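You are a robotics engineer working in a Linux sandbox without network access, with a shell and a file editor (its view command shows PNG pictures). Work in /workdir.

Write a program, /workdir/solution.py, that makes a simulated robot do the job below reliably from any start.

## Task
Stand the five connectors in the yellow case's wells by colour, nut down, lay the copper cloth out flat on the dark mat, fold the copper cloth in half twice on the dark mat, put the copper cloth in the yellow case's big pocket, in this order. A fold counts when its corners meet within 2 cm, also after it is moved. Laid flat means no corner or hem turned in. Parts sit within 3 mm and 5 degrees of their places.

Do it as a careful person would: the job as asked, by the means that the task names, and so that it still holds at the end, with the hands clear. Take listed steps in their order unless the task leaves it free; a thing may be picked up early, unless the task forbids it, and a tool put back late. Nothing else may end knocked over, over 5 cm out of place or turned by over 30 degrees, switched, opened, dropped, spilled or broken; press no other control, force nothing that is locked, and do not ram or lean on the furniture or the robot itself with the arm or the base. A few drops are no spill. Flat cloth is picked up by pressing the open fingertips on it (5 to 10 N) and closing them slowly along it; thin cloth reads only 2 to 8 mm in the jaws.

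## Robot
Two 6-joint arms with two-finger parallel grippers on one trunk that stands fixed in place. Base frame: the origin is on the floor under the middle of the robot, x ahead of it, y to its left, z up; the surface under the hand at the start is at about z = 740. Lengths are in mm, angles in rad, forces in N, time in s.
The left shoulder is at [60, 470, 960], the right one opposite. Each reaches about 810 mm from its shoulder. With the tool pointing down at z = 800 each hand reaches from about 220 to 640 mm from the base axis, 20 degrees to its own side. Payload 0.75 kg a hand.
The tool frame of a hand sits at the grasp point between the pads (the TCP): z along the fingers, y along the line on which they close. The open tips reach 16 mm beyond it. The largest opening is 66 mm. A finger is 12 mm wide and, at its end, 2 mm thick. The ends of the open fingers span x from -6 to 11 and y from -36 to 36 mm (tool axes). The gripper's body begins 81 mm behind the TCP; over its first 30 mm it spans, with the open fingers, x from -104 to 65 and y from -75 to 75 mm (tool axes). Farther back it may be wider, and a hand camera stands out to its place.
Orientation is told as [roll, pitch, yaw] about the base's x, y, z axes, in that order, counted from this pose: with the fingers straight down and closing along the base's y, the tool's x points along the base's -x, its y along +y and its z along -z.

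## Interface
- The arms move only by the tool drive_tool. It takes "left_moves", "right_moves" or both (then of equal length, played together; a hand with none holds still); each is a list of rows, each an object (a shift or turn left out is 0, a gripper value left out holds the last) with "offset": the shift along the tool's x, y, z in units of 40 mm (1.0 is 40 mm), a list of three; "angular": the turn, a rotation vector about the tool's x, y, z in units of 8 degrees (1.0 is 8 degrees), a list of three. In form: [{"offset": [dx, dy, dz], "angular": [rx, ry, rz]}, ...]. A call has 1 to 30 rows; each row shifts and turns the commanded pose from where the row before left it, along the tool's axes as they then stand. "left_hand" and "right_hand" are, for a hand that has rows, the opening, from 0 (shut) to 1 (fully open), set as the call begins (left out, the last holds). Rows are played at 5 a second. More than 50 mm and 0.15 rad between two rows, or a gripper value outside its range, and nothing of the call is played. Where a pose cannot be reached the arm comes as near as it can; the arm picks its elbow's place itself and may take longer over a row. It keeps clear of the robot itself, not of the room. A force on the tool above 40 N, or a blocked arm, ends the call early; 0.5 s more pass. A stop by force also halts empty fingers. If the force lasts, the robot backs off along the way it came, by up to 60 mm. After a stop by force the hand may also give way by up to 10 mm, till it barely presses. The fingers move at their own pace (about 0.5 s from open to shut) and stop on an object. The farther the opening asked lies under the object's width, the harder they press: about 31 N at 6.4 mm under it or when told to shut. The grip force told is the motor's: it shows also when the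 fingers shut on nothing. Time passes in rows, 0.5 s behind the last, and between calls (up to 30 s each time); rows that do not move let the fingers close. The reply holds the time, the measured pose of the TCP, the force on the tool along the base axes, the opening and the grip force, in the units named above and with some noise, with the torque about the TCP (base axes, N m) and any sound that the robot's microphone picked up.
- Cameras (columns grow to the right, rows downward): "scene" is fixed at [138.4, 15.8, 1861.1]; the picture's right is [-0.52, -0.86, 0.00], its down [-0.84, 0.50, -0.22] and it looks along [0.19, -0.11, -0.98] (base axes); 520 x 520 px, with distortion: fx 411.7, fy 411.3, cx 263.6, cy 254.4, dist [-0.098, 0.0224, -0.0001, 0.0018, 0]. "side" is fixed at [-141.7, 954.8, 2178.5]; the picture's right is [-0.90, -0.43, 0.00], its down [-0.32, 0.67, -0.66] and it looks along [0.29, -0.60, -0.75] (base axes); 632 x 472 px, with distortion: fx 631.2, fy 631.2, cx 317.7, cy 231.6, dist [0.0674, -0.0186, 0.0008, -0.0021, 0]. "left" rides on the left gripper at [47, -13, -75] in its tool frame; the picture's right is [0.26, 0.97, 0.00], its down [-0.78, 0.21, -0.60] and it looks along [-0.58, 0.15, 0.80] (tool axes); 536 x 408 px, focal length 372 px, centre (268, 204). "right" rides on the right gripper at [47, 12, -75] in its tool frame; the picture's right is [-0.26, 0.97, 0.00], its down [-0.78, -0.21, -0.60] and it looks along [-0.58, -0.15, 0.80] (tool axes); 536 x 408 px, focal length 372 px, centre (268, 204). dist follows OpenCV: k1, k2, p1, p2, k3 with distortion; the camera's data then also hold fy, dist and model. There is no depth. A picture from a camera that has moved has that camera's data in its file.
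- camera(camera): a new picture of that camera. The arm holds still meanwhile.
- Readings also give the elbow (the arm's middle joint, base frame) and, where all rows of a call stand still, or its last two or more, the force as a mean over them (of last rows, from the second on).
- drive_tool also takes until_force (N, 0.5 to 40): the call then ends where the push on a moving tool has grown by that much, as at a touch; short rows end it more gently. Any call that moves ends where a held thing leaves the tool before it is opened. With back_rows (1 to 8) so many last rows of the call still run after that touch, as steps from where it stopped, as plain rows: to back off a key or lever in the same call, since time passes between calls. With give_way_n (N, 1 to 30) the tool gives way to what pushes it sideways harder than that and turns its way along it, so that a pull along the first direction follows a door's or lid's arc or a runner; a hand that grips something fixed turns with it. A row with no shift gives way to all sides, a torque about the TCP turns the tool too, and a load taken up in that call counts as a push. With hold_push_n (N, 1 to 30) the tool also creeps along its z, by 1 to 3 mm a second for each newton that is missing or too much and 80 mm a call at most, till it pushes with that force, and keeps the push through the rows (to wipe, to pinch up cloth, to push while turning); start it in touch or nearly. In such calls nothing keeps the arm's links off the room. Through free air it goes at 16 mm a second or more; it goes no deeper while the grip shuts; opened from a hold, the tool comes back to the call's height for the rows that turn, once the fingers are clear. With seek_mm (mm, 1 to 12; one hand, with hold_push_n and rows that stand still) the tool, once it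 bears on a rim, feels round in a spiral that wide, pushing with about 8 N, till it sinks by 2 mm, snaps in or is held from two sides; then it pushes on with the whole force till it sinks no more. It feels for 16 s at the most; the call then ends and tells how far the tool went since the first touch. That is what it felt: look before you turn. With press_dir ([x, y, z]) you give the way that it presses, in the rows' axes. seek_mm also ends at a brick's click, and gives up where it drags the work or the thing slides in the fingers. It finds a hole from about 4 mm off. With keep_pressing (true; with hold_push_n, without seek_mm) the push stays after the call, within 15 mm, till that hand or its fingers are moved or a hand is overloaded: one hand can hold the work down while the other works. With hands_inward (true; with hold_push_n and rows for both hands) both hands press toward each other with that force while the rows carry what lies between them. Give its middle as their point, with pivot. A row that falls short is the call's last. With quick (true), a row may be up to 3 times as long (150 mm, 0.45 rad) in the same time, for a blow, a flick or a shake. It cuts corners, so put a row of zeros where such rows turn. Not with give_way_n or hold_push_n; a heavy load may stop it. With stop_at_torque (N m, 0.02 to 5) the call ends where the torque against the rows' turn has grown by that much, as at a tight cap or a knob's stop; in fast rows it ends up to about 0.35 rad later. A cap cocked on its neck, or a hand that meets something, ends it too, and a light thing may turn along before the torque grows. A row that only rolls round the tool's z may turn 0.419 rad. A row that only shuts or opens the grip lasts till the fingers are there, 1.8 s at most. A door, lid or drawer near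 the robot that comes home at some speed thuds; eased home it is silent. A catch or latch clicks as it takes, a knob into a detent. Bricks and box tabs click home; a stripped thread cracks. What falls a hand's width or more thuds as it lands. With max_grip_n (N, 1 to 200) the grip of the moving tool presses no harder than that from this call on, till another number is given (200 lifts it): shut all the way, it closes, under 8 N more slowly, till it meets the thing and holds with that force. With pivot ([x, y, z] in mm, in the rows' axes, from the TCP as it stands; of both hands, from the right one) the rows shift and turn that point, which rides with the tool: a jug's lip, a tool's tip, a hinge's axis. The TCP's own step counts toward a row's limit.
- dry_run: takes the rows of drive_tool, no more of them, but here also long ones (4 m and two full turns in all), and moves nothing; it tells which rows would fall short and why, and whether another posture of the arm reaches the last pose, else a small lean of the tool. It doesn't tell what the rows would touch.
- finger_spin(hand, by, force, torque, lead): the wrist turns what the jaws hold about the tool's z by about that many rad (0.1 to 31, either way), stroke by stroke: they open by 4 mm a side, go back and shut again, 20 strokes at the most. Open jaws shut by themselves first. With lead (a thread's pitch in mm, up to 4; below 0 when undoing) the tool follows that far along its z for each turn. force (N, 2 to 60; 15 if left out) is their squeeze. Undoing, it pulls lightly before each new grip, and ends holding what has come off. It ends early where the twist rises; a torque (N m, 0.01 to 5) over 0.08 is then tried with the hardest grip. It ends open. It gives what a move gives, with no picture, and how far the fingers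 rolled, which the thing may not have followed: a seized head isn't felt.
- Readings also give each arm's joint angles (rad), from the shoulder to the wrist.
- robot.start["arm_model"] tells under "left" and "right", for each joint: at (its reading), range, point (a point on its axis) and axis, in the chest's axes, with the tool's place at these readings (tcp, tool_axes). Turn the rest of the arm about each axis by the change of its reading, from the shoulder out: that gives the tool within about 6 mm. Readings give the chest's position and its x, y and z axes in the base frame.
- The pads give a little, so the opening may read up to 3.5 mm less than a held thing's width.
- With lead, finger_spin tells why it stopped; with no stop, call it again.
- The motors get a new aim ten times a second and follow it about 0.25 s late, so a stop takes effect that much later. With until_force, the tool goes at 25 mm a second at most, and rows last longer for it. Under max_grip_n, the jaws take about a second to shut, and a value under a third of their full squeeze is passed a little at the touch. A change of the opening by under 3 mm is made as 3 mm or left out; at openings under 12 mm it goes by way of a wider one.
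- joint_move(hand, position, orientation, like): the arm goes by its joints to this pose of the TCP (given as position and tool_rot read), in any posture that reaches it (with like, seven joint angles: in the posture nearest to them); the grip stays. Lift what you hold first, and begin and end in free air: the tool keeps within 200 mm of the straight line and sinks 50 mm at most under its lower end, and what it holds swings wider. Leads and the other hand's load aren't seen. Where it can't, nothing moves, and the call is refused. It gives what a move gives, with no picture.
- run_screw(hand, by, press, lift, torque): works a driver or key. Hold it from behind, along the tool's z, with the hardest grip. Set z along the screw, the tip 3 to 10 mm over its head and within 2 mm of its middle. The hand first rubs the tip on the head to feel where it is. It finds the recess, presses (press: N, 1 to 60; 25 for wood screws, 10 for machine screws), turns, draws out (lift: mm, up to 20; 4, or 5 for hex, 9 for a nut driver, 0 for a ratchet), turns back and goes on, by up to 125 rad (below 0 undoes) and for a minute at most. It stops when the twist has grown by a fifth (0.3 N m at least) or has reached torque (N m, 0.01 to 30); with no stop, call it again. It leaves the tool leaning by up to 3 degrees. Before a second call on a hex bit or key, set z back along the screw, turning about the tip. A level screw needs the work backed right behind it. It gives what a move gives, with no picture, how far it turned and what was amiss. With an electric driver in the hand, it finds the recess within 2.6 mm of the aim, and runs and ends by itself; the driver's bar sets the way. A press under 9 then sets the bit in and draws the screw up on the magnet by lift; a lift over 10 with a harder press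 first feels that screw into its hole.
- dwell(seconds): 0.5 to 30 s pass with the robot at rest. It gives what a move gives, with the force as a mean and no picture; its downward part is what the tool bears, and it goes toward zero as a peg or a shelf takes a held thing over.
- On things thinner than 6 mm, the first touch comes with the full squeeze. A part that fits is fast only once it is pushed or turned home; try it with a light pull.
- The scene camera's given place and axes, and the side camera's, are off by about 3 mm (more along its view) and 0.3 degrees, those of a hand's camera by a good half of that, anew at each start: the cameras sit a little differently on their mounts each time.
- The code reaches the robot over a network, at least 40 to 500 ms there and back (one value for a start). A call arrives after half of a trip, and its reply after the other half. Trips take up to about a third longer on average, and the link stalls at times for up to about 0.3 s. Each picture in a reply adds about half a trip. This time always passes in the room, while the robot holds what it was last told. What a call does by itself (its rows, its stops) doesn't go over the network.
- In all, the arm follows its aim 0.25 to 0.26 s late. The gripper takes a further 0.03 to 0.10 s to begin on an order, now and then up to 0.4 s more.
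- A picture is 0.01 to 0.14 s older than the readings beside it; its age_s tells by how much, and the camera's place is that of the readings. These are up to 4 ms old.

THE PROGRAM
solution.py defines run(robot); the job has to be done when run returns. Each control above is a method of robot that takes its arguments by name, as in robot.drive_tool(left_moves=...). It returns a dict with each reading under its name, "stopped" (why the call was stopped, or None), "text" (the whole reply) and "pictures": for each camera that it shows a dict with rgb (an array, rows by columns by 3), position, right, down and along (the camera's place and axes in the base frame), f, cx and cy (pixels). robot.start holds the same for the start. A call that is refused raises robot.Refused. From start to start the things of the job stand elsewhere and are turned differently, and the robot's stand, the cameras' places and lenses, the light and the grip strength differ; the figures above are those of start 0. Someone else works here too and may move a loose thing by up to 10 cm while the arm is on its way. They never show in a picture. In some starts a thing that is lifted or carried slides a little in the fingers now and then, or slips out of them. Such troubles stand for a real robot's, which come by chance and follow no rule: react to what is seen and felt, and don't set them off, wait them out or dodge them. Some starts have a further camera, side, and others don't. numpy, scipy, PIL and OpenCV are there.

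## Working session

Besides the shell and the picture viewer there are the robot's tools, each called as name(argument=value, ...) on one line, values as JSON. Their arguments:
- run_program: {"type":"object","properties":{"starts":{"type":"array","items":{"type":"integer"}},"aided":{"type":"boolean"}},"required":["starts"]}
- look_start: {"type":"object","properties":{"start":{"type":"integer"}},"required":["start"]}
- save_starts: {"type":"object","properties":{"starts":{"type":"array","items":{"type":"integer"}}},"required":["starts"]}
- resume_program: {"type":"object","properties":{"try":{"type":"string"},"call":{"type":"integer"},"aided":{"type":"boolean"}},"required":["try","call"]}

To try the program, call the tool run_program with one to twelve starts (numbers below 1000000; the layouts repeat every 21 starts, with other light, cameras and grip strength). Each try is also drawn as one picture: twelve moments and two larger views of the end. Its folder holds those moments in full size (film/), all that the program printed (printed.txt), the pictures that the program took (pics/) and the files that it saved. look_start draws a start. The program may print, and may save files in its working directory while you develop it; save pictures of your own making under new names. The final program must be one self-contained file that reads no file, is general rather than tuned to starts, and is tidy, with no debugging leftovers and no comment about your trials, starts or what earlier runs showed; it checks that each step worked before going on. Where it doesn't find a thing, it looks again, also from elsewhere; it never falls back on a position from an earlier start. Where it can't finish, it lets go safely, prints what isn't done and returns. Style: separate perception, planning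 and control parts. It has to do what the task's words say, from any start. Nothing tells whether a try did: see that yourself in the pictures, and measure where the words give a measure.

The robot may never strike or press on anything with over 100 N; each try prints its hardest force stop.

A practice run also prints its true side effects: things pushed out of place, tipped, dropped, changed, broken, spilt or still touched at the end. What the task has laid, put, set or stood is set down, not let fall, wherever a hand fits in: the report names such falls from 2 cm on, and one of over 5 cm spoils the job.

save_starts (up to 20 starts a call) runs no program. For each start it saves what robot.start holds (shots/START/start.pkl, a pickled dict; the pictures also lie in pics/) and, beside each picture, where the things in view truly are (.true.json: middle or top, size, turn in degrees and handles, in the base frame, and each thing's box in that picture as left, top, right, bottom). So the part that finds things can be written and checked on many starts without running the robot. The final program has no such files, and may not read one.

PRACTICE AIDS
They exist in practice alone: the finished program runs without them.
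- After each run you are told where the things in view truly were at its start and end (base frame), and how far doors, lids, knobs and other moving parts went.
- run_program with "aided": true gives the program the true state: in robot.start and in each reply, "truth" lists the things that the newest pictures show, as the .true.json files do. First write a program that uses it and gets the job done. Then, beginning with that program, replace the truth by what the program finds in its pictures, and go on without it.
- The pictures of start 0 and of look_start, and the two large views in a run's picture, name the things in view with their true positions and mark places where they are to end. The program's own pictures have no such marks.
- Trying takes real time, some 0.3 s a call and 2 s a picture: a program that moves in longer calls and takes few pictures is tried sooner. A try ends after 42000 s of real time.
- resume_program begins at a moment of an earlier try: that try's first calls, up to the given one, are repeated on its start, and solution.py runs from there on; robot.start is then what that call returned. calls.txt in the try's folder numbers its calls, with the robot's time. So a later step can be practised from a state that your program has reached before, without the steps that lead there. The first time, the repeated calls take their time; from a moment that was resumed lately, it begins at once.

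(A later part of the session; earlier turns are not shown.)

View /workdir/pics/a.png

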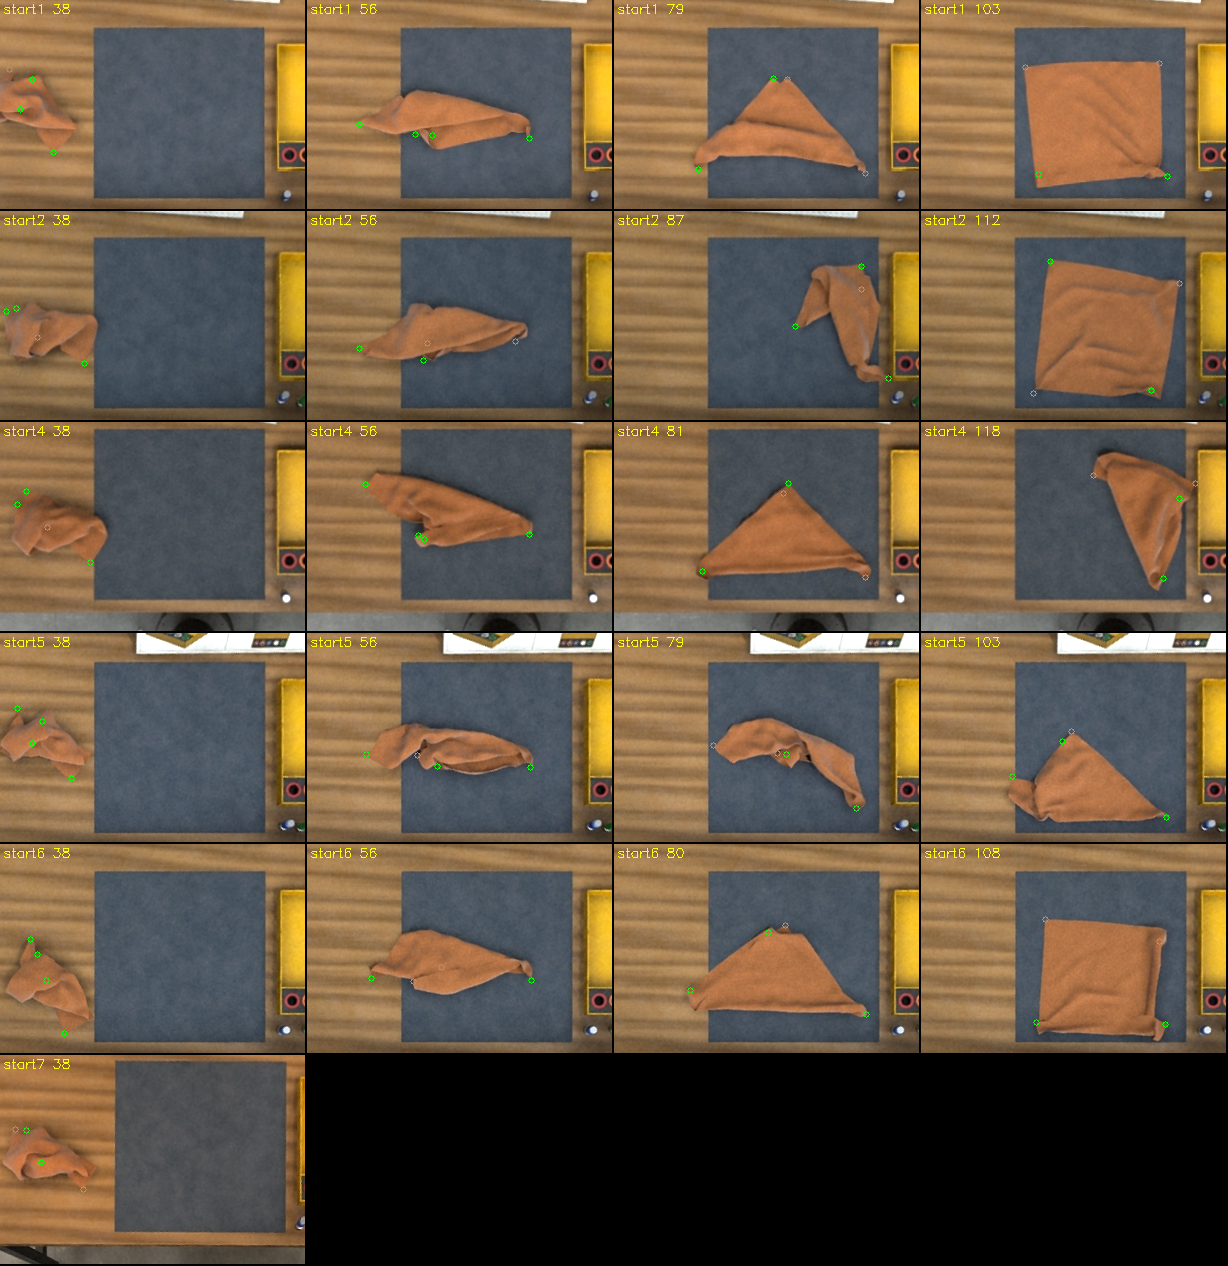

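```bash
cd /workdir; ls; ls src dev runs; wc -l src/*; cat src/10_geometry.py
```

```text
dev
mont.py
pics
runs
shots
solution.py
src
start0
sum.py
sum.txt
dev:
base0.py
build.py
common.py
e1.py
e2.py
e3.py
e4.py
fits.pkl
harness.py
lib.py
t1.py
t2.py
t3.py
t4.py
t5.py
t6.py
t7.py
t8.py
tile.py
u.py
vis0.py

runs:
003_start0
004_start0
004_start3
005_start0
005_start3
006_start0
007_start1
007_start2
007_start4
007_start5
007_start6
007_start7
008_start1
008_start2
008_start4
008_start5
008_start6
008_start7

src:
10_geometry.py
20_vision.py
50_control.py
60_survey.py
  216 src/10_geometry.py
  344 src/20_vision.py
  125 src/50_control.py
   62 src/60_survey.py
  747 total
"""Packs a range test kit: five connectors into their wells, then the copper cloth,
spread out and folded twice on the mat, into the big pocket.

Parts: geometry, perception, planning, control, and the job that ties them together.
Lengths are in mm, angles in rad. A pose is [x, y, z, yaw, lean_x, lean_y]: the place of
the TCP, the heading of the hand, and the way and angle by which the fingers lean.
"""
import itertools

import cv2
import numpy as np
from scipy import ndimage
from scipy.optimize import least_squares
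from scipy.spatial.transform import Rotation

# ======================================================================================
# Geometry
# ======================================================================================

HANDS = ("left", "right")
UP = np.array([0.0, 0.0, 1.0])
FINGERS_DOWN = np.diag([-1.0, 1.0, -1.0])
TIP = 16.0
FULL_GAP = 66.0
DEG = np.pi / 180

TABLE_Z = 740.0
MAT_Z = 742.0
MAT_HALF = 205.0
CASE_HALF = np.array([145.0, 113.0])
CASE_RIM_Z = 774.0
POCKET_MIDDLE = np.array([30.5, 0.0])
POCKET_HALF = np.array([111.5, 110.0])
POCKET_Z = 744.0
RING_Z = 772.7
RING_OUTER = 17.5
RING_INNER = 12.3
WELLS = {"green": (-113.1, -87.05), "white": (-113.1, -43.95), "blue": (-113.1, 3.1),
         "orange": (-113.1, 44.15), "red": (-113.1, 85.15)}
SQUARE = np.array([[-1.0, -1.0], [1.0, -1.0], [1.0, 1.0], [-1.0, 1.0]])


def norm(v):
    return np.linalg.norm(v, axis=-1)


def unit(v):
    v = np.asarray(v, float)
    return v / np.maximum(norm(v), 1e-9)[..., None]


def wrap(angle, period=2 * np.pi):
    return (angle + period / 2) % period - period / 2


def heading(v):
    return np.arctan2(v[1], v[0])


def way(angle):
    return np.array([np.cos(angle), np.sin(angle)])


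def left_of(v):
    return np.stack([-v[..., 1], v[..., 0]], -1)


def at_height(xy, z):
    xy = np.asarray(xy, float)[..., :2]
    return np.concatenate([xy, np.broadcast_to(z, xy.shape[:-1])[..., None]], -1)


def placed(place, points):
    """Points of a thing that stands at place = [x, y, yaw], in the base frame."""
    c, s = way(place[2])
    out = np.array(points, float)
    out[..., :2] = out[..., :2] @ np.array([[c, s], [-s, c]]) + place[:2]
    return out


def unplaced(place, points):
    c, s = way(place[2])
    return (np.asarray(points, float)[..., :2] - place[:2]) @ np.array([[c, -s], [s, c]])


def turn(rotvec):
    return cv2.Rodrigues(np.asarray(rotvec, float))[0]


def rotvec_of(matrix):
    return Rotation.from_matrix(matrix).as_rotvec()


def frame(rotation, origin):
    out = np.eye(4)
    out[:3, :3], out[:3, 3] = rotation, origin
    return out


def twist(x):
    return frame(turn(x[:3]), x[3:6])


def moved(transform, points):
    return np.asarray(points, float) @ transform[:3, :3].T + transform[:3, 3]


def pose(xy, z, yaw=0.0, lean=(0.0, 0.0)):
    return np.array([xy[0], xy[1], z, yaw, lean[0], lean[1]], float)


def raised(p, dz):
    return p + np.array([0, 0, dz, 0, 0, 0])


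def frame_of(p):
    return frame(turn([p[5], -p[4], 0.0]) @ turn(p[3] * UP) @ FINGERS_DOWN, p[:3])


def pose_of(transform, near_yaw):
    fingers = transform[:3, 2]
    lean = unit(fingers[:2]) * np.arccos(np.clip(-fingers[2], -1, 1))
    upright = turn([-lean[1], lean[0], 0.0]) @ transform[:3, :3]
    yaw = near_yaw + wrap(heading(-upright[:2, 0]) - near_yaw)
    return pose(transform[:2, 3], transform[2, 3], yaw, lean)


def by_tips(p):
    """The pose that puts the fingertips, not the TCP, at the place of p."""
    return np.r_[p[:3] - TIP * frame_of(p)[:3, 2], p[3:]]


class Arm:
    """Kinematics of one arm, and the errors by which it differs from its readings.

    errors: six joint offsets, a shift of the shoulder, a twist of the camera on its mount.
    """

    JOINTS = [0, 1, 3, 4, 5, 6]
    ERROR_SPREAD = np.array([0.03, 0.02, 0.02, 0.06, 0.04, 0.06, 8, 8, 6,
                             0.004, 0.004, 0.004, 2, 2, 2])

    def __init__(self, model, chest):
        def pick(key):
            return np.array(model[key], float)[self.JOINTS]

        self.zero, self.limits = pick("at"), pick("range")
        self.axes, self.points = unit(pick("axis")), pick("point") + chest
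        axes = Rotation.from_matrix(np.array(model["tool_axes"]).T).as_matrix()
        self.tool = frame(axes, np.array(model["tcp"]) + chest)
        self.shoulder = self.points[1]
        self.hand_length = norm(self.points[4] - self.tool[:3, 3])
        self.span = norm(self.points[2] - self.points[1]) + norm(self.points[4] - self.points[2])
        self.roll_sign = np.sign(self.axes[5] @ self.tool[:3, 2])
        self.errors = np.zeros(15)

    def chain(self, q):
        """Tool frame at the joint angles q, and the joints' axes and points there."""
        rotation, shift = np.eye(3), np.zeros(3)
        axes, points = np.empty((6, 3)), np.empty((6, 3))
        for j in range(6):
            axes[j], points[j] = rotation @ self.axes[j], rotation @ self.points[j] + shift
            rotation = rotation @ turn(self.axes[j] * (q[j] - self.zero[j]))
            shift = points[j] - rotation @ self.points[j]
        return frame(rotation, shift) @ self.tool, axes, points

    def correction(self, q, errors=None):
        """Takes a frame on the hand from where it is read to where it truly is."""
        errors = self.errors if errors is None else errors
        out = self.chain(q + errors[:6])[0] @ np.linalg.inv(self.chain(q)[0])
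        out[:3, 3] += errors[6:9]
        return out

    def true_camera(self, q, read_frame, errors=None):
        errors = self.errors if errors is None else errors
        return self.correction(q, errors) @ read_frame @ twist(errors[9:])

    def bearing(self, xy):
        return heading(np.asarray(xy)[:2] - self.shoulder[:2])

    def joints_for(self, p, margin=0.06):
        """Joint readings at which the tool truly has the pose p; None if out of reach."""
        goal = frame_of(p)
        goal[:3, 3] -= self.errors[6:9]
        wrist = goal[:3, 3] - self.hand_length * goal[:3, 2]
        if norm(wrist - self.shoulder) > self.span - 40 * margin - 1:
            return None
        bearing = self.bearing(wrist)
        q = np.array([bearing * self.axes[0, 2], 0.1, 1.7, 0.0, 1.2,
                      wrap(bearing - p[3]) * self.roll_sign])
        for _ in range(40):
            now, axes, points = self.chain(q)
            miss = np.r_[(goal[:3, 3] - now[:3, 3]) / 300, rotvec_of(goal[:3, :3] @ now[:3, :3].T)]
            if norm(miss) < 2e-4:
                q = q - self.errors[:6]
                inside = (q > self.limits[:, 0] + margin) & (q < self.limits[:, 1] - margin)
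                return q if inside.all() and q[4] > 0.12 else None
            jacobian = np.vstack([np.cross(axes, now[:3, 3] - points).T / 300, axes.T])
            step = np.linalg.solve(jacobian.T @ jacobian + 1e-5 * np.eye(6), jacobian.T @ miss)
            q = q + step * min(1.0, 0.5 / np.abs(step).max())
        return None

    def reaching(self, xy, z, yaw, least=0.0, line=None, most=1.4, spare=22.0):
        """The pose there with the least lean that the arm reaches with room to spare.

        The fingers lean away from the shoulder or, with line, along that heading. None if none does.
        """
        outward = way(self.bearing(xy))
        if line is not None:
            outward = way(line) * (1 if way(line) @ outward >= 0 else -1)
        for lean in np.arange(least, most + 1e-6, 0.04):
            p = pose(xy, z, yaw, outward * lean)
            wrist = p[:3] - self.hand_length * frame_of(p)[:3, 2] - self.errors[6:9]
            if norm(wrist - self.shoulder) < self.span - spare and self.joints_for(p) is not None:
                return p
        return None
```

```bash
cd /workdir; cat src/20_vision.py
```

```text
# ======================================================================================
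# Perception: pictures, colours and the landmarks (mat and case)
# ======================================================================================

SLATE, WOOD, YELLOW, RED, ORANGE, BLUE, GREEN, COPPER, WHITE, DARK, UNSEEN = range(11)
CHROMA = np.array([(-0.10, -0.10), (0.27, 0.42), (0.24, 1.25), (1.30, 0.05), (0.80, 0.95),
                   (-0.70, -0.70), (-0.95, 0.55), (0.50, 0.48)], np.float32)
COLOUR = {"green": GREEN, "white": WHITE, "blue": BLUE, "orange": ORANGE, "red": RED}


def any_of(*labels):
    return sum(1 << k for k in labels)


class View:
    """A picture with its camera. tone is the colour cast and the mat's brightness in it."""

    def __init__(self, picture, tone=None):
        self.rgb = picture["rgb"].astype(np.float32)
        self.focal = np.array([picture["f"], picture.get("fy", picture["f"])])
        self.centre = np.array([picture["cx"], picture["cy"]]) - 0.5
        self.lens = np.array(picture.get("dist", np.zeros(5)), float)
        axes = np.array([picture["right"], picture["down"], picture["along"]]).T
        self.read_frame = frame(Rotation.from_matrix(axes).as_matrix(), picture["position"])
        self.frame = self.read_frame
        self.joints = self.tool = None
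        self.set_tone((0.0, 0.0, 65.0) if tone is None else tone)

    def set_tone(self, tone):
        self.tone = tone
        logs = np.log(cv2.GaussianBlur(self.rgb, (0, 0), 0.7) + 4)
        self.chroma = logs[..., :2] - logs[..., 1:] - np.float32(tone[:2])
        self.light = (np.exp(logs.max(-1)) - 4) / np.float32(tone[2])
        a, b = self.chroma[..., 0], self.chroma[..., 1]
        labels = np.argmin([(a - p) ** 2 + (b - q) ** 2 for p, q in CHROMA], 0).astype(np.uint8)
        labels[(labels == SLATE) & (self.light > 1.6)] = WHITE
        labels[self.light < 0.56] = DARK
        self.labels = labels

    @property
    def eye(self):
        return self.frame[:3, 3]

    def project(self, points, camera=None):
        camera = self.frame if camera is None else camera
        local = (np.asarray(points, float) - camera[:3, 3]) @ camera[:3, :3]
        flat = np.clip(local[..., :2] / np.maximum(local[..., 2:], 1e-3), -3, 3)
        if self.lens.any():
            k1, k2, p1, p2, k3 = self.lens
            x, y = flat[..., 0], flat[..., 1]
            r = np.minimum(x * x + y * y, 1.2)
            gain = 1 + r * (k1 + r * (k2 + r * k3))
            flat = np.stack([x * gain + 2 * p1 * x * y + p2 * (r + 2 * x * x),
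                             y * gain + 2 * p2 * x * y + p1 * (r + 2 * y * y)], -1)
        return flat * self.focal + self.centre

    def rays(self, pixels):
        flat = (np.asarray(pixels, float) - self.centre) / self.focal
        if self.lens.any():
            flat = cv2.undistortPoints(flat.reshape(-1, 1, 2), np.eye(3), self.lens).reshape(flat.shape)
        return at_height(flat, 1.0) @ self.frame[:3, :3].T

    def on_plane(self, pixels, z):
        rays = self.rays(pixels)
        return self.eye + rays * ((z - self.eye[2]) / np.minimum(rays[..., 2:], -1e-3))

    def pick(self, image, pixels, outside):
        """Values of an image of this view at the nearest pixels."""
        rows, columns = image.shape[:2]
        x, y = np.rint(pixels[..., 0]).astype(int), np.rint(pixels[..., 1]).astype(int)
        values = image[np.clip(y, 0, rows - 1), np.clip(x, 0, columns - 1)]
        values[(x < 0) | (x >= columns) | (y < 0) | (y >= rows)] = outside
        return values

    def shows(self, pixels, label_sets):
        return (label_sets >> self.pick(self.labels, pixels, UNSEEN)) & 1 > 0

    def sample(self, image, pixels):
        return cv2.remap(image, pixels.astype(np.float32), None, cv2.INTER_LINEAR,
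                         borderMode=cv2.BORDER_REPLICATE)

    def tone_on(self, mat):
        """Colour cast and brightness as the mat shows them; None if too little of it shows."""
        grid = np.mgrid[-170:171:10, -170:171:10].reshape(2, -1).T
        pixels = self.project(at_height(placed(mat, grid), MAT_Z))
        pixels = pixels[self.shows(pixels, any_of(SLATE))]
        if len(pixels) < 150:
            return None
        cast = np.median(self.pick(self.chroma, pixels, 0), 0) - CHROMA[SLATE] + self.tone[:2]
        return (*cast, np.percentile(self.pick(self.light, pixels, 0), 65) * self.tone[2])


class Outline:
    """Points on level edges, with their outward way and the colours on either side."""

    def __init__(self, points, outward, inside, outside, rim):
        self.points, self.outward = points, outward
        self.inside, self.outside, self.rim = inside, outside, rim

    @staticmethod
    def of(points, outward, inside, outside, rim=False):
        n = len(points)
        return Outline(points, at_height(outward, 0.0), np.full(n, inside), np.full(n, outside),
                       np.full(n, rim))

    @staticmethod
    def box(half, z, count, *sides):
        along = np.linspace(0.04, 0.96, count)[:, None]
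        corners = SQUARE * half
        ends = list(zip(corners, np.roll(corners, -1, 0)))
        points = np.vstack([a + along * (b - a) for a, b in ends])
        outward = np.repeat([-left_of(unit(b - a)) for a, b in ends], count, 0)
        return Outline.of(at_height(points, z), outward, *sides)

    @staticmethod
    def circle(middle, radius, z, count, *sides):
        outward = way(np.arange(count) * 2 * np.pi / count).T
        return Outline.of(at_height(np.array(middle) + radius * outward, z), outward, *sides)

    def parts(self):
        return self.points, self.outward, self.inside, self.outside, self.rim

    def __add__(self, other):
        return Outline(*(np.concatenate(pair) for pair in zip(self.parts(), other.parts())))

    def __getitem__(self, which):
        return Outline(*(part[which] for part in self.parts()))

    def at(self, place):
        return Outline(placed(place, self.points), placed(np.r_[0, 0, place[2]], self.outward),
                       *self.parts()[2:])

    def usable(self, view):
        """False where a rim's own wall shows behind it, or a point lies behind the camera."""
        to_eye = view.eye - self.points
        facing = (to_eye * self.outward).sum(1) > -5
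        return ~(self.rim & facing) & (to_eye @ view.frame[:3, 2] < -20)

    def in_view(self, view, camera=None):
        """Pixels of the points, and the outward normals in the picture."""
        pixels = view.project(self.points, camera)
        along = view.project(self.points + np.cross(UP, self.outward), camera) - pixels
        outward = view.project(self.points + self.outward, camera) - pixels
        normals = left_of(unit(along))
        return pixels, normals * np.sign((normals * outward).sum(1))[:, None]

    def find(self, view, reach, camera=None):
        """Searches across each edge. Gives which were found, their pixels and their normals."""
        pixels, normals = self.in_view(view, camera)
        steps = np.arange(-reach - 3, reach + 3.01, 0.5)
        line = pixels[:, None] + steps[None, :, None] * normals[:, None]
        colours = view.sample(view.rgb, line)
        slope = np.pad(norm(colours[:, 2:] - colours[:, :-2]), ((0, 0), (1, 1)))
        fits = np.pad(view.shows(line, self.inside[:, None])[:, :-10]
                      & view.shows(line, self.outside[:, None])[:, 10:], ((0, 0), (5, 5)))
        nearest = steps[np.where(fits, np.abs(steps), np.inf).argmin(1)]
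        peak = np.where(fits & (np.abs(steps - nearest[:, None]) < 4), slope, -1).argmax(1)
        window = np.clip(peak, 3, len(steps) - 4)[:, None] + np.arange(-3, 4)
        weights = np.take_along_axis(slope, window, 1)
        weights = np.maximum(weights - 0.3 * weights[:, 3:4], 0) + 1e-9
        shift = (weights * steps[window]).sum(1) / weights.sum(1)
        return fits.any(1) & self.usable(view), pixels + shift[:, None] * normals, normals


def case_outline():
    outline = Outline.box(CASE_HALF, CASE_RIM_Z, 30, any_of(YELLOW), any_of(WOOD, SLATE), True)
    for name, middle in WELLS.items():
        ring, foam = any_of(COLOUR[name]), any_of(SLATE, DARK)
        outline += Outline.circle(middle, RING_OUTER, RING_Z, 20, ring, foam)
        outline += Outline.circle(middle, RING_INNER, RING_Z, 12, foam, ring)
    return outline


MAT_OUTLINE = Outline.box(MAT_HALF, MAT_Z, 40, any_of(SLATE), any_of(WOOD))
CASE_OUTLINE = case_outline()


def fit_outline(view, model, start, spread, reaches):
    """Fits x so that model(x) = (outline, camera frame) lies on the picture's edges.

    Gives x and the matches (which points, their pixels, their normals), or None.
    """
    x = np.array(start, float)
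    for reach in reaches:
        outline, camera = model(x)
        found, pixels, normals = outline.find(view, reach, camera)
        if found.sum() < 15:
            return None
        slack = reach / 5

        def misses(y):
            outline, camera = model(y)
            off = view.project(outline.points[found], camera) - pixels[found]
            return np.r_[(off * normals[found]).sum(1), (y - start) / spread * slack]

        x = least_squares(misses, x, loss="cauchy", f_scale=slack, x_scale=spread, max_nfev=15).x
    return x, (found, pixels[found], normals[found])


def best_camera_turn(view, outline, reach):
    """The turn of the camera, within reach, under which most of the outline finds its colours."""
    outline = outline[outline.usable(view)]
    pixels, normals = outline.in_view(view)
    rays = [view.rays(pixels + side * 5 * normals) for side in (-1, 1)]
    tilts = np.arange(-reach, reach + 1e-6, 0.9 * DEG)
    best, best_score = np.zeros(3), -np.inf
    for rotvec in itertools.product(tilts, tilts, np.linspace(-reach, reach, 5) * 0.6):
        camera = view.frame @ frame(turn(rotvec), np.zeros(3))
        inner, outer = (view.project(view.eye + 100 * r, camera) for r in rays)
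        score = (view.shows(inner, outline.inside) & view.shows(outer, outline.outside)).sum()
        if score - 40 * norm(rotvec) > best_score:
            best, best_score = np.array(rotvec), score - 40 * norm(rotvec)
    return best


def match_landmarks(view, outline, doubt):
    """Finds the landmarks' edges in a picture whose camera is known to within doubt (rad)."""
    start = np.r_[best_camera_turn(view, outline, doubt), 0, 0, 0]
    spread = np.array([0.05, 0.05, 0.05, 10, 10, 10])
    fit = fit_outline(view, lambda x: (outline, view.frame @ twist(x)), start, spread,
                      (20, 10, 5, 3))
    return fit and fit[1]


class Plan:
    """A grid of square cells on the table, for maps seen from above."""

    def __init__(self, low, high, cell):
        self.low, self.cell = np.array(low, float), cell
        xs, ys = (np.arange(a, b, cell) for a, b in zip(low, high))
        self.xy = np.stack(np.meshgrid(xs, ys), -1)
        self.shape = self.xy.shape[:2]

    def to_cells(self, xy):
        return (np.asarray(xy, float)[..., :2] - self.low) / self.cell

    def to_xy(self, cells):
        return np.asarray(cells, float) * self.cell + self.low

    def labels(self, view, z):
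        return view.pick(view.labels, view.project(at_height(self.xy, z)), UNSEEN)


BENCH = Plan((100, -850), (900, 750), 5.0)


def best_place(layers, yaws):
    """Where a pattern fits the bench best. Each layer is (map, points, weight)."""
    best, best_score, radius = None, -np.inf, 70
    for yaw in yaws:
        score = np.zeros(BENCH.shape, np.float32)
        for image, points, weight in layers:
            cells = np.rint(placed(np.r_[0, 0, yaw], points) / BENCH.cell).astype(int) + radius
            kernel = np.zeros((2 * radius + 1,) * 2, np.float32)
            np.add.at(kernel, (cells[:, 1], cells[:, 0]), weight / len(points))
            score += cv2.filter2D(image.astype(np.float32), -1, kernel, borderType=cv2.BORDER_CONSTANT)
        if score.max() > best_score:
            best, best_score = np.r_[BENCH.xy.reshape(-1, 2)[score.argmax()], yaw], score.max()
    return best, best_score


def filled_box(half, middle=(0, 0)):
    return np.mgrid[-half[0]:half[0]:5, -half[1]:half[1]:5].reshape(2, -1).T + 2.5 + middle


def refine_place(view, outline, place, reaches=(6, 4, 2.5)):
    fit = fit_outline(view, lambda x: (outline.at(x), view.frame), place,
                      np.array([20, 20, 0.1]), reaches)
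    return fit and fit[0]


def find_mat(view):
    labels = BENCH.labels(view, MAT_Z)
    border = Outline.box(MAT_HALF + 8, MAT_Z, 80, 0, 0).points[:, :2]
    inner = filled_box((MAT_HALF, MAT_HALF))
    place, score = best_place([(labels == SLATE, inner, 1.0), (labels == WOOD, inner, -3.0),
                               (labels == WOOD, border, 1.0)], np.arange(-45, 45, 3) * DEG)
    return refine_place(view, MAT_OUTLINE, place) if score > 0.8 else None


def find_case(view):
    labels = BENCH.labels(view, RING_Z)
    layers = [(labels == YELLOW, filled_box(POCKET_HALF, POCKET_MIDDLE), 1.0),
              (labels == WOOD, filled_box(CASE_HALF), -2.0),
              (labels == YELLOW, filled_box((25, 105), (-113, 0)), -0.5)]
    for name, middle in WELLS.items():
        ring = Outline.circle(middle, 15, 0, 16, 0, 0).points[:, :2]
        layers.append((labels == COLOUR[name], ring, 0.15))
    place, score = best_place(layers, np.arange(-180, 180, 6) * DEG)
    return refine_place(view, CASE_OUTLINE, place) if score > 0.5 else None


class Survey:
    """Fits the arms' errors, the scene camera's and the landmarks' places to all pictures."""

    def __init__(self, arms, mat, case):
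        self.arms, self.mat, self.case = arms, mat, case
        self.scene_twist = np.zeros(6)
        self.records = []

    def outline(self, mat=None, case=None):
        return (MAT_OUTLINE.at(self.mat if mat is None else mat)
                + CASE_OUTLINE.at(self.case if case is None else case))

    def add(self, camera, view, doubt):
        matches = match_landmarks(view, self.outline(), doubt)
        if matches:
            self.records.append((camera, view, matches))
        return bool(matches)

    def solve(self):
        spread = np.r_[Arm.ERROR_SPREAD, Arm.ERROR_SPREAD, 0.005, 0.005, 0.005, 3, 3, 6,
                       [300, 300, 1] * 2]
        prior = np.r_[np.zeros(36), self.mat, self.case]
        now = np.r_[self.arms["left"].errors, self.arms["right"].errors, self.scene_twist,
                    self.mat, self.case]
        own = {"left": np.arange(15), "right": np.arange(15, 30), "scene": np.arange(30, 36)}

        def misses(record, x):
            camera, view, (found, pixels, normals) = record
            if camera == "scene":
                where = view.read_frame @ twist(x[own[camera]])
            else:
                where = self.arms[camera].true_camera(view.joints, view.read_frame, x[own[camera]])
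            points = np.vstack([placed(x[36:39], MAT_OUTLINE.points), placed(x[39:], CASE_OUTLINE.points)])
            return ((view.project(points[found], where) - pixels) * normals).sum(1)

        for slack in (8.0, 3.0, 1.0, 1.0):
            normal, gradient = np.eye(42), (now - prior) / spread
            for record in self.records:
                miss = misses(record, now)
                free = np.r_[own[record[0]], 36:42]
                jacobian = np.zeros((len(miss), 42))
                for k in free:
                    jacobian[:, k] = (misses(record, now + 1e-4 * spread * np.eye(42)[k]) - miss) / 1e-4
                weights = 0.2 / (1 + (miss / slack) ** 2)
                normal += jacobian.T @ (weights[:, None] * jacobian)
                gradient += jacobian.T @ (weights * miss)
            now = now - spread * np.linalg.solve(normal, gradient)
        self.arms["left"].errors, self.arms["right"].errors = now[:15], now[15:30]
        self.scene_twist, self.mat, self.case = now[30:36], now[36:39], now[39:]
        return [float(np.median(np.abs(misses(record, now)))) for record in self.records]
```

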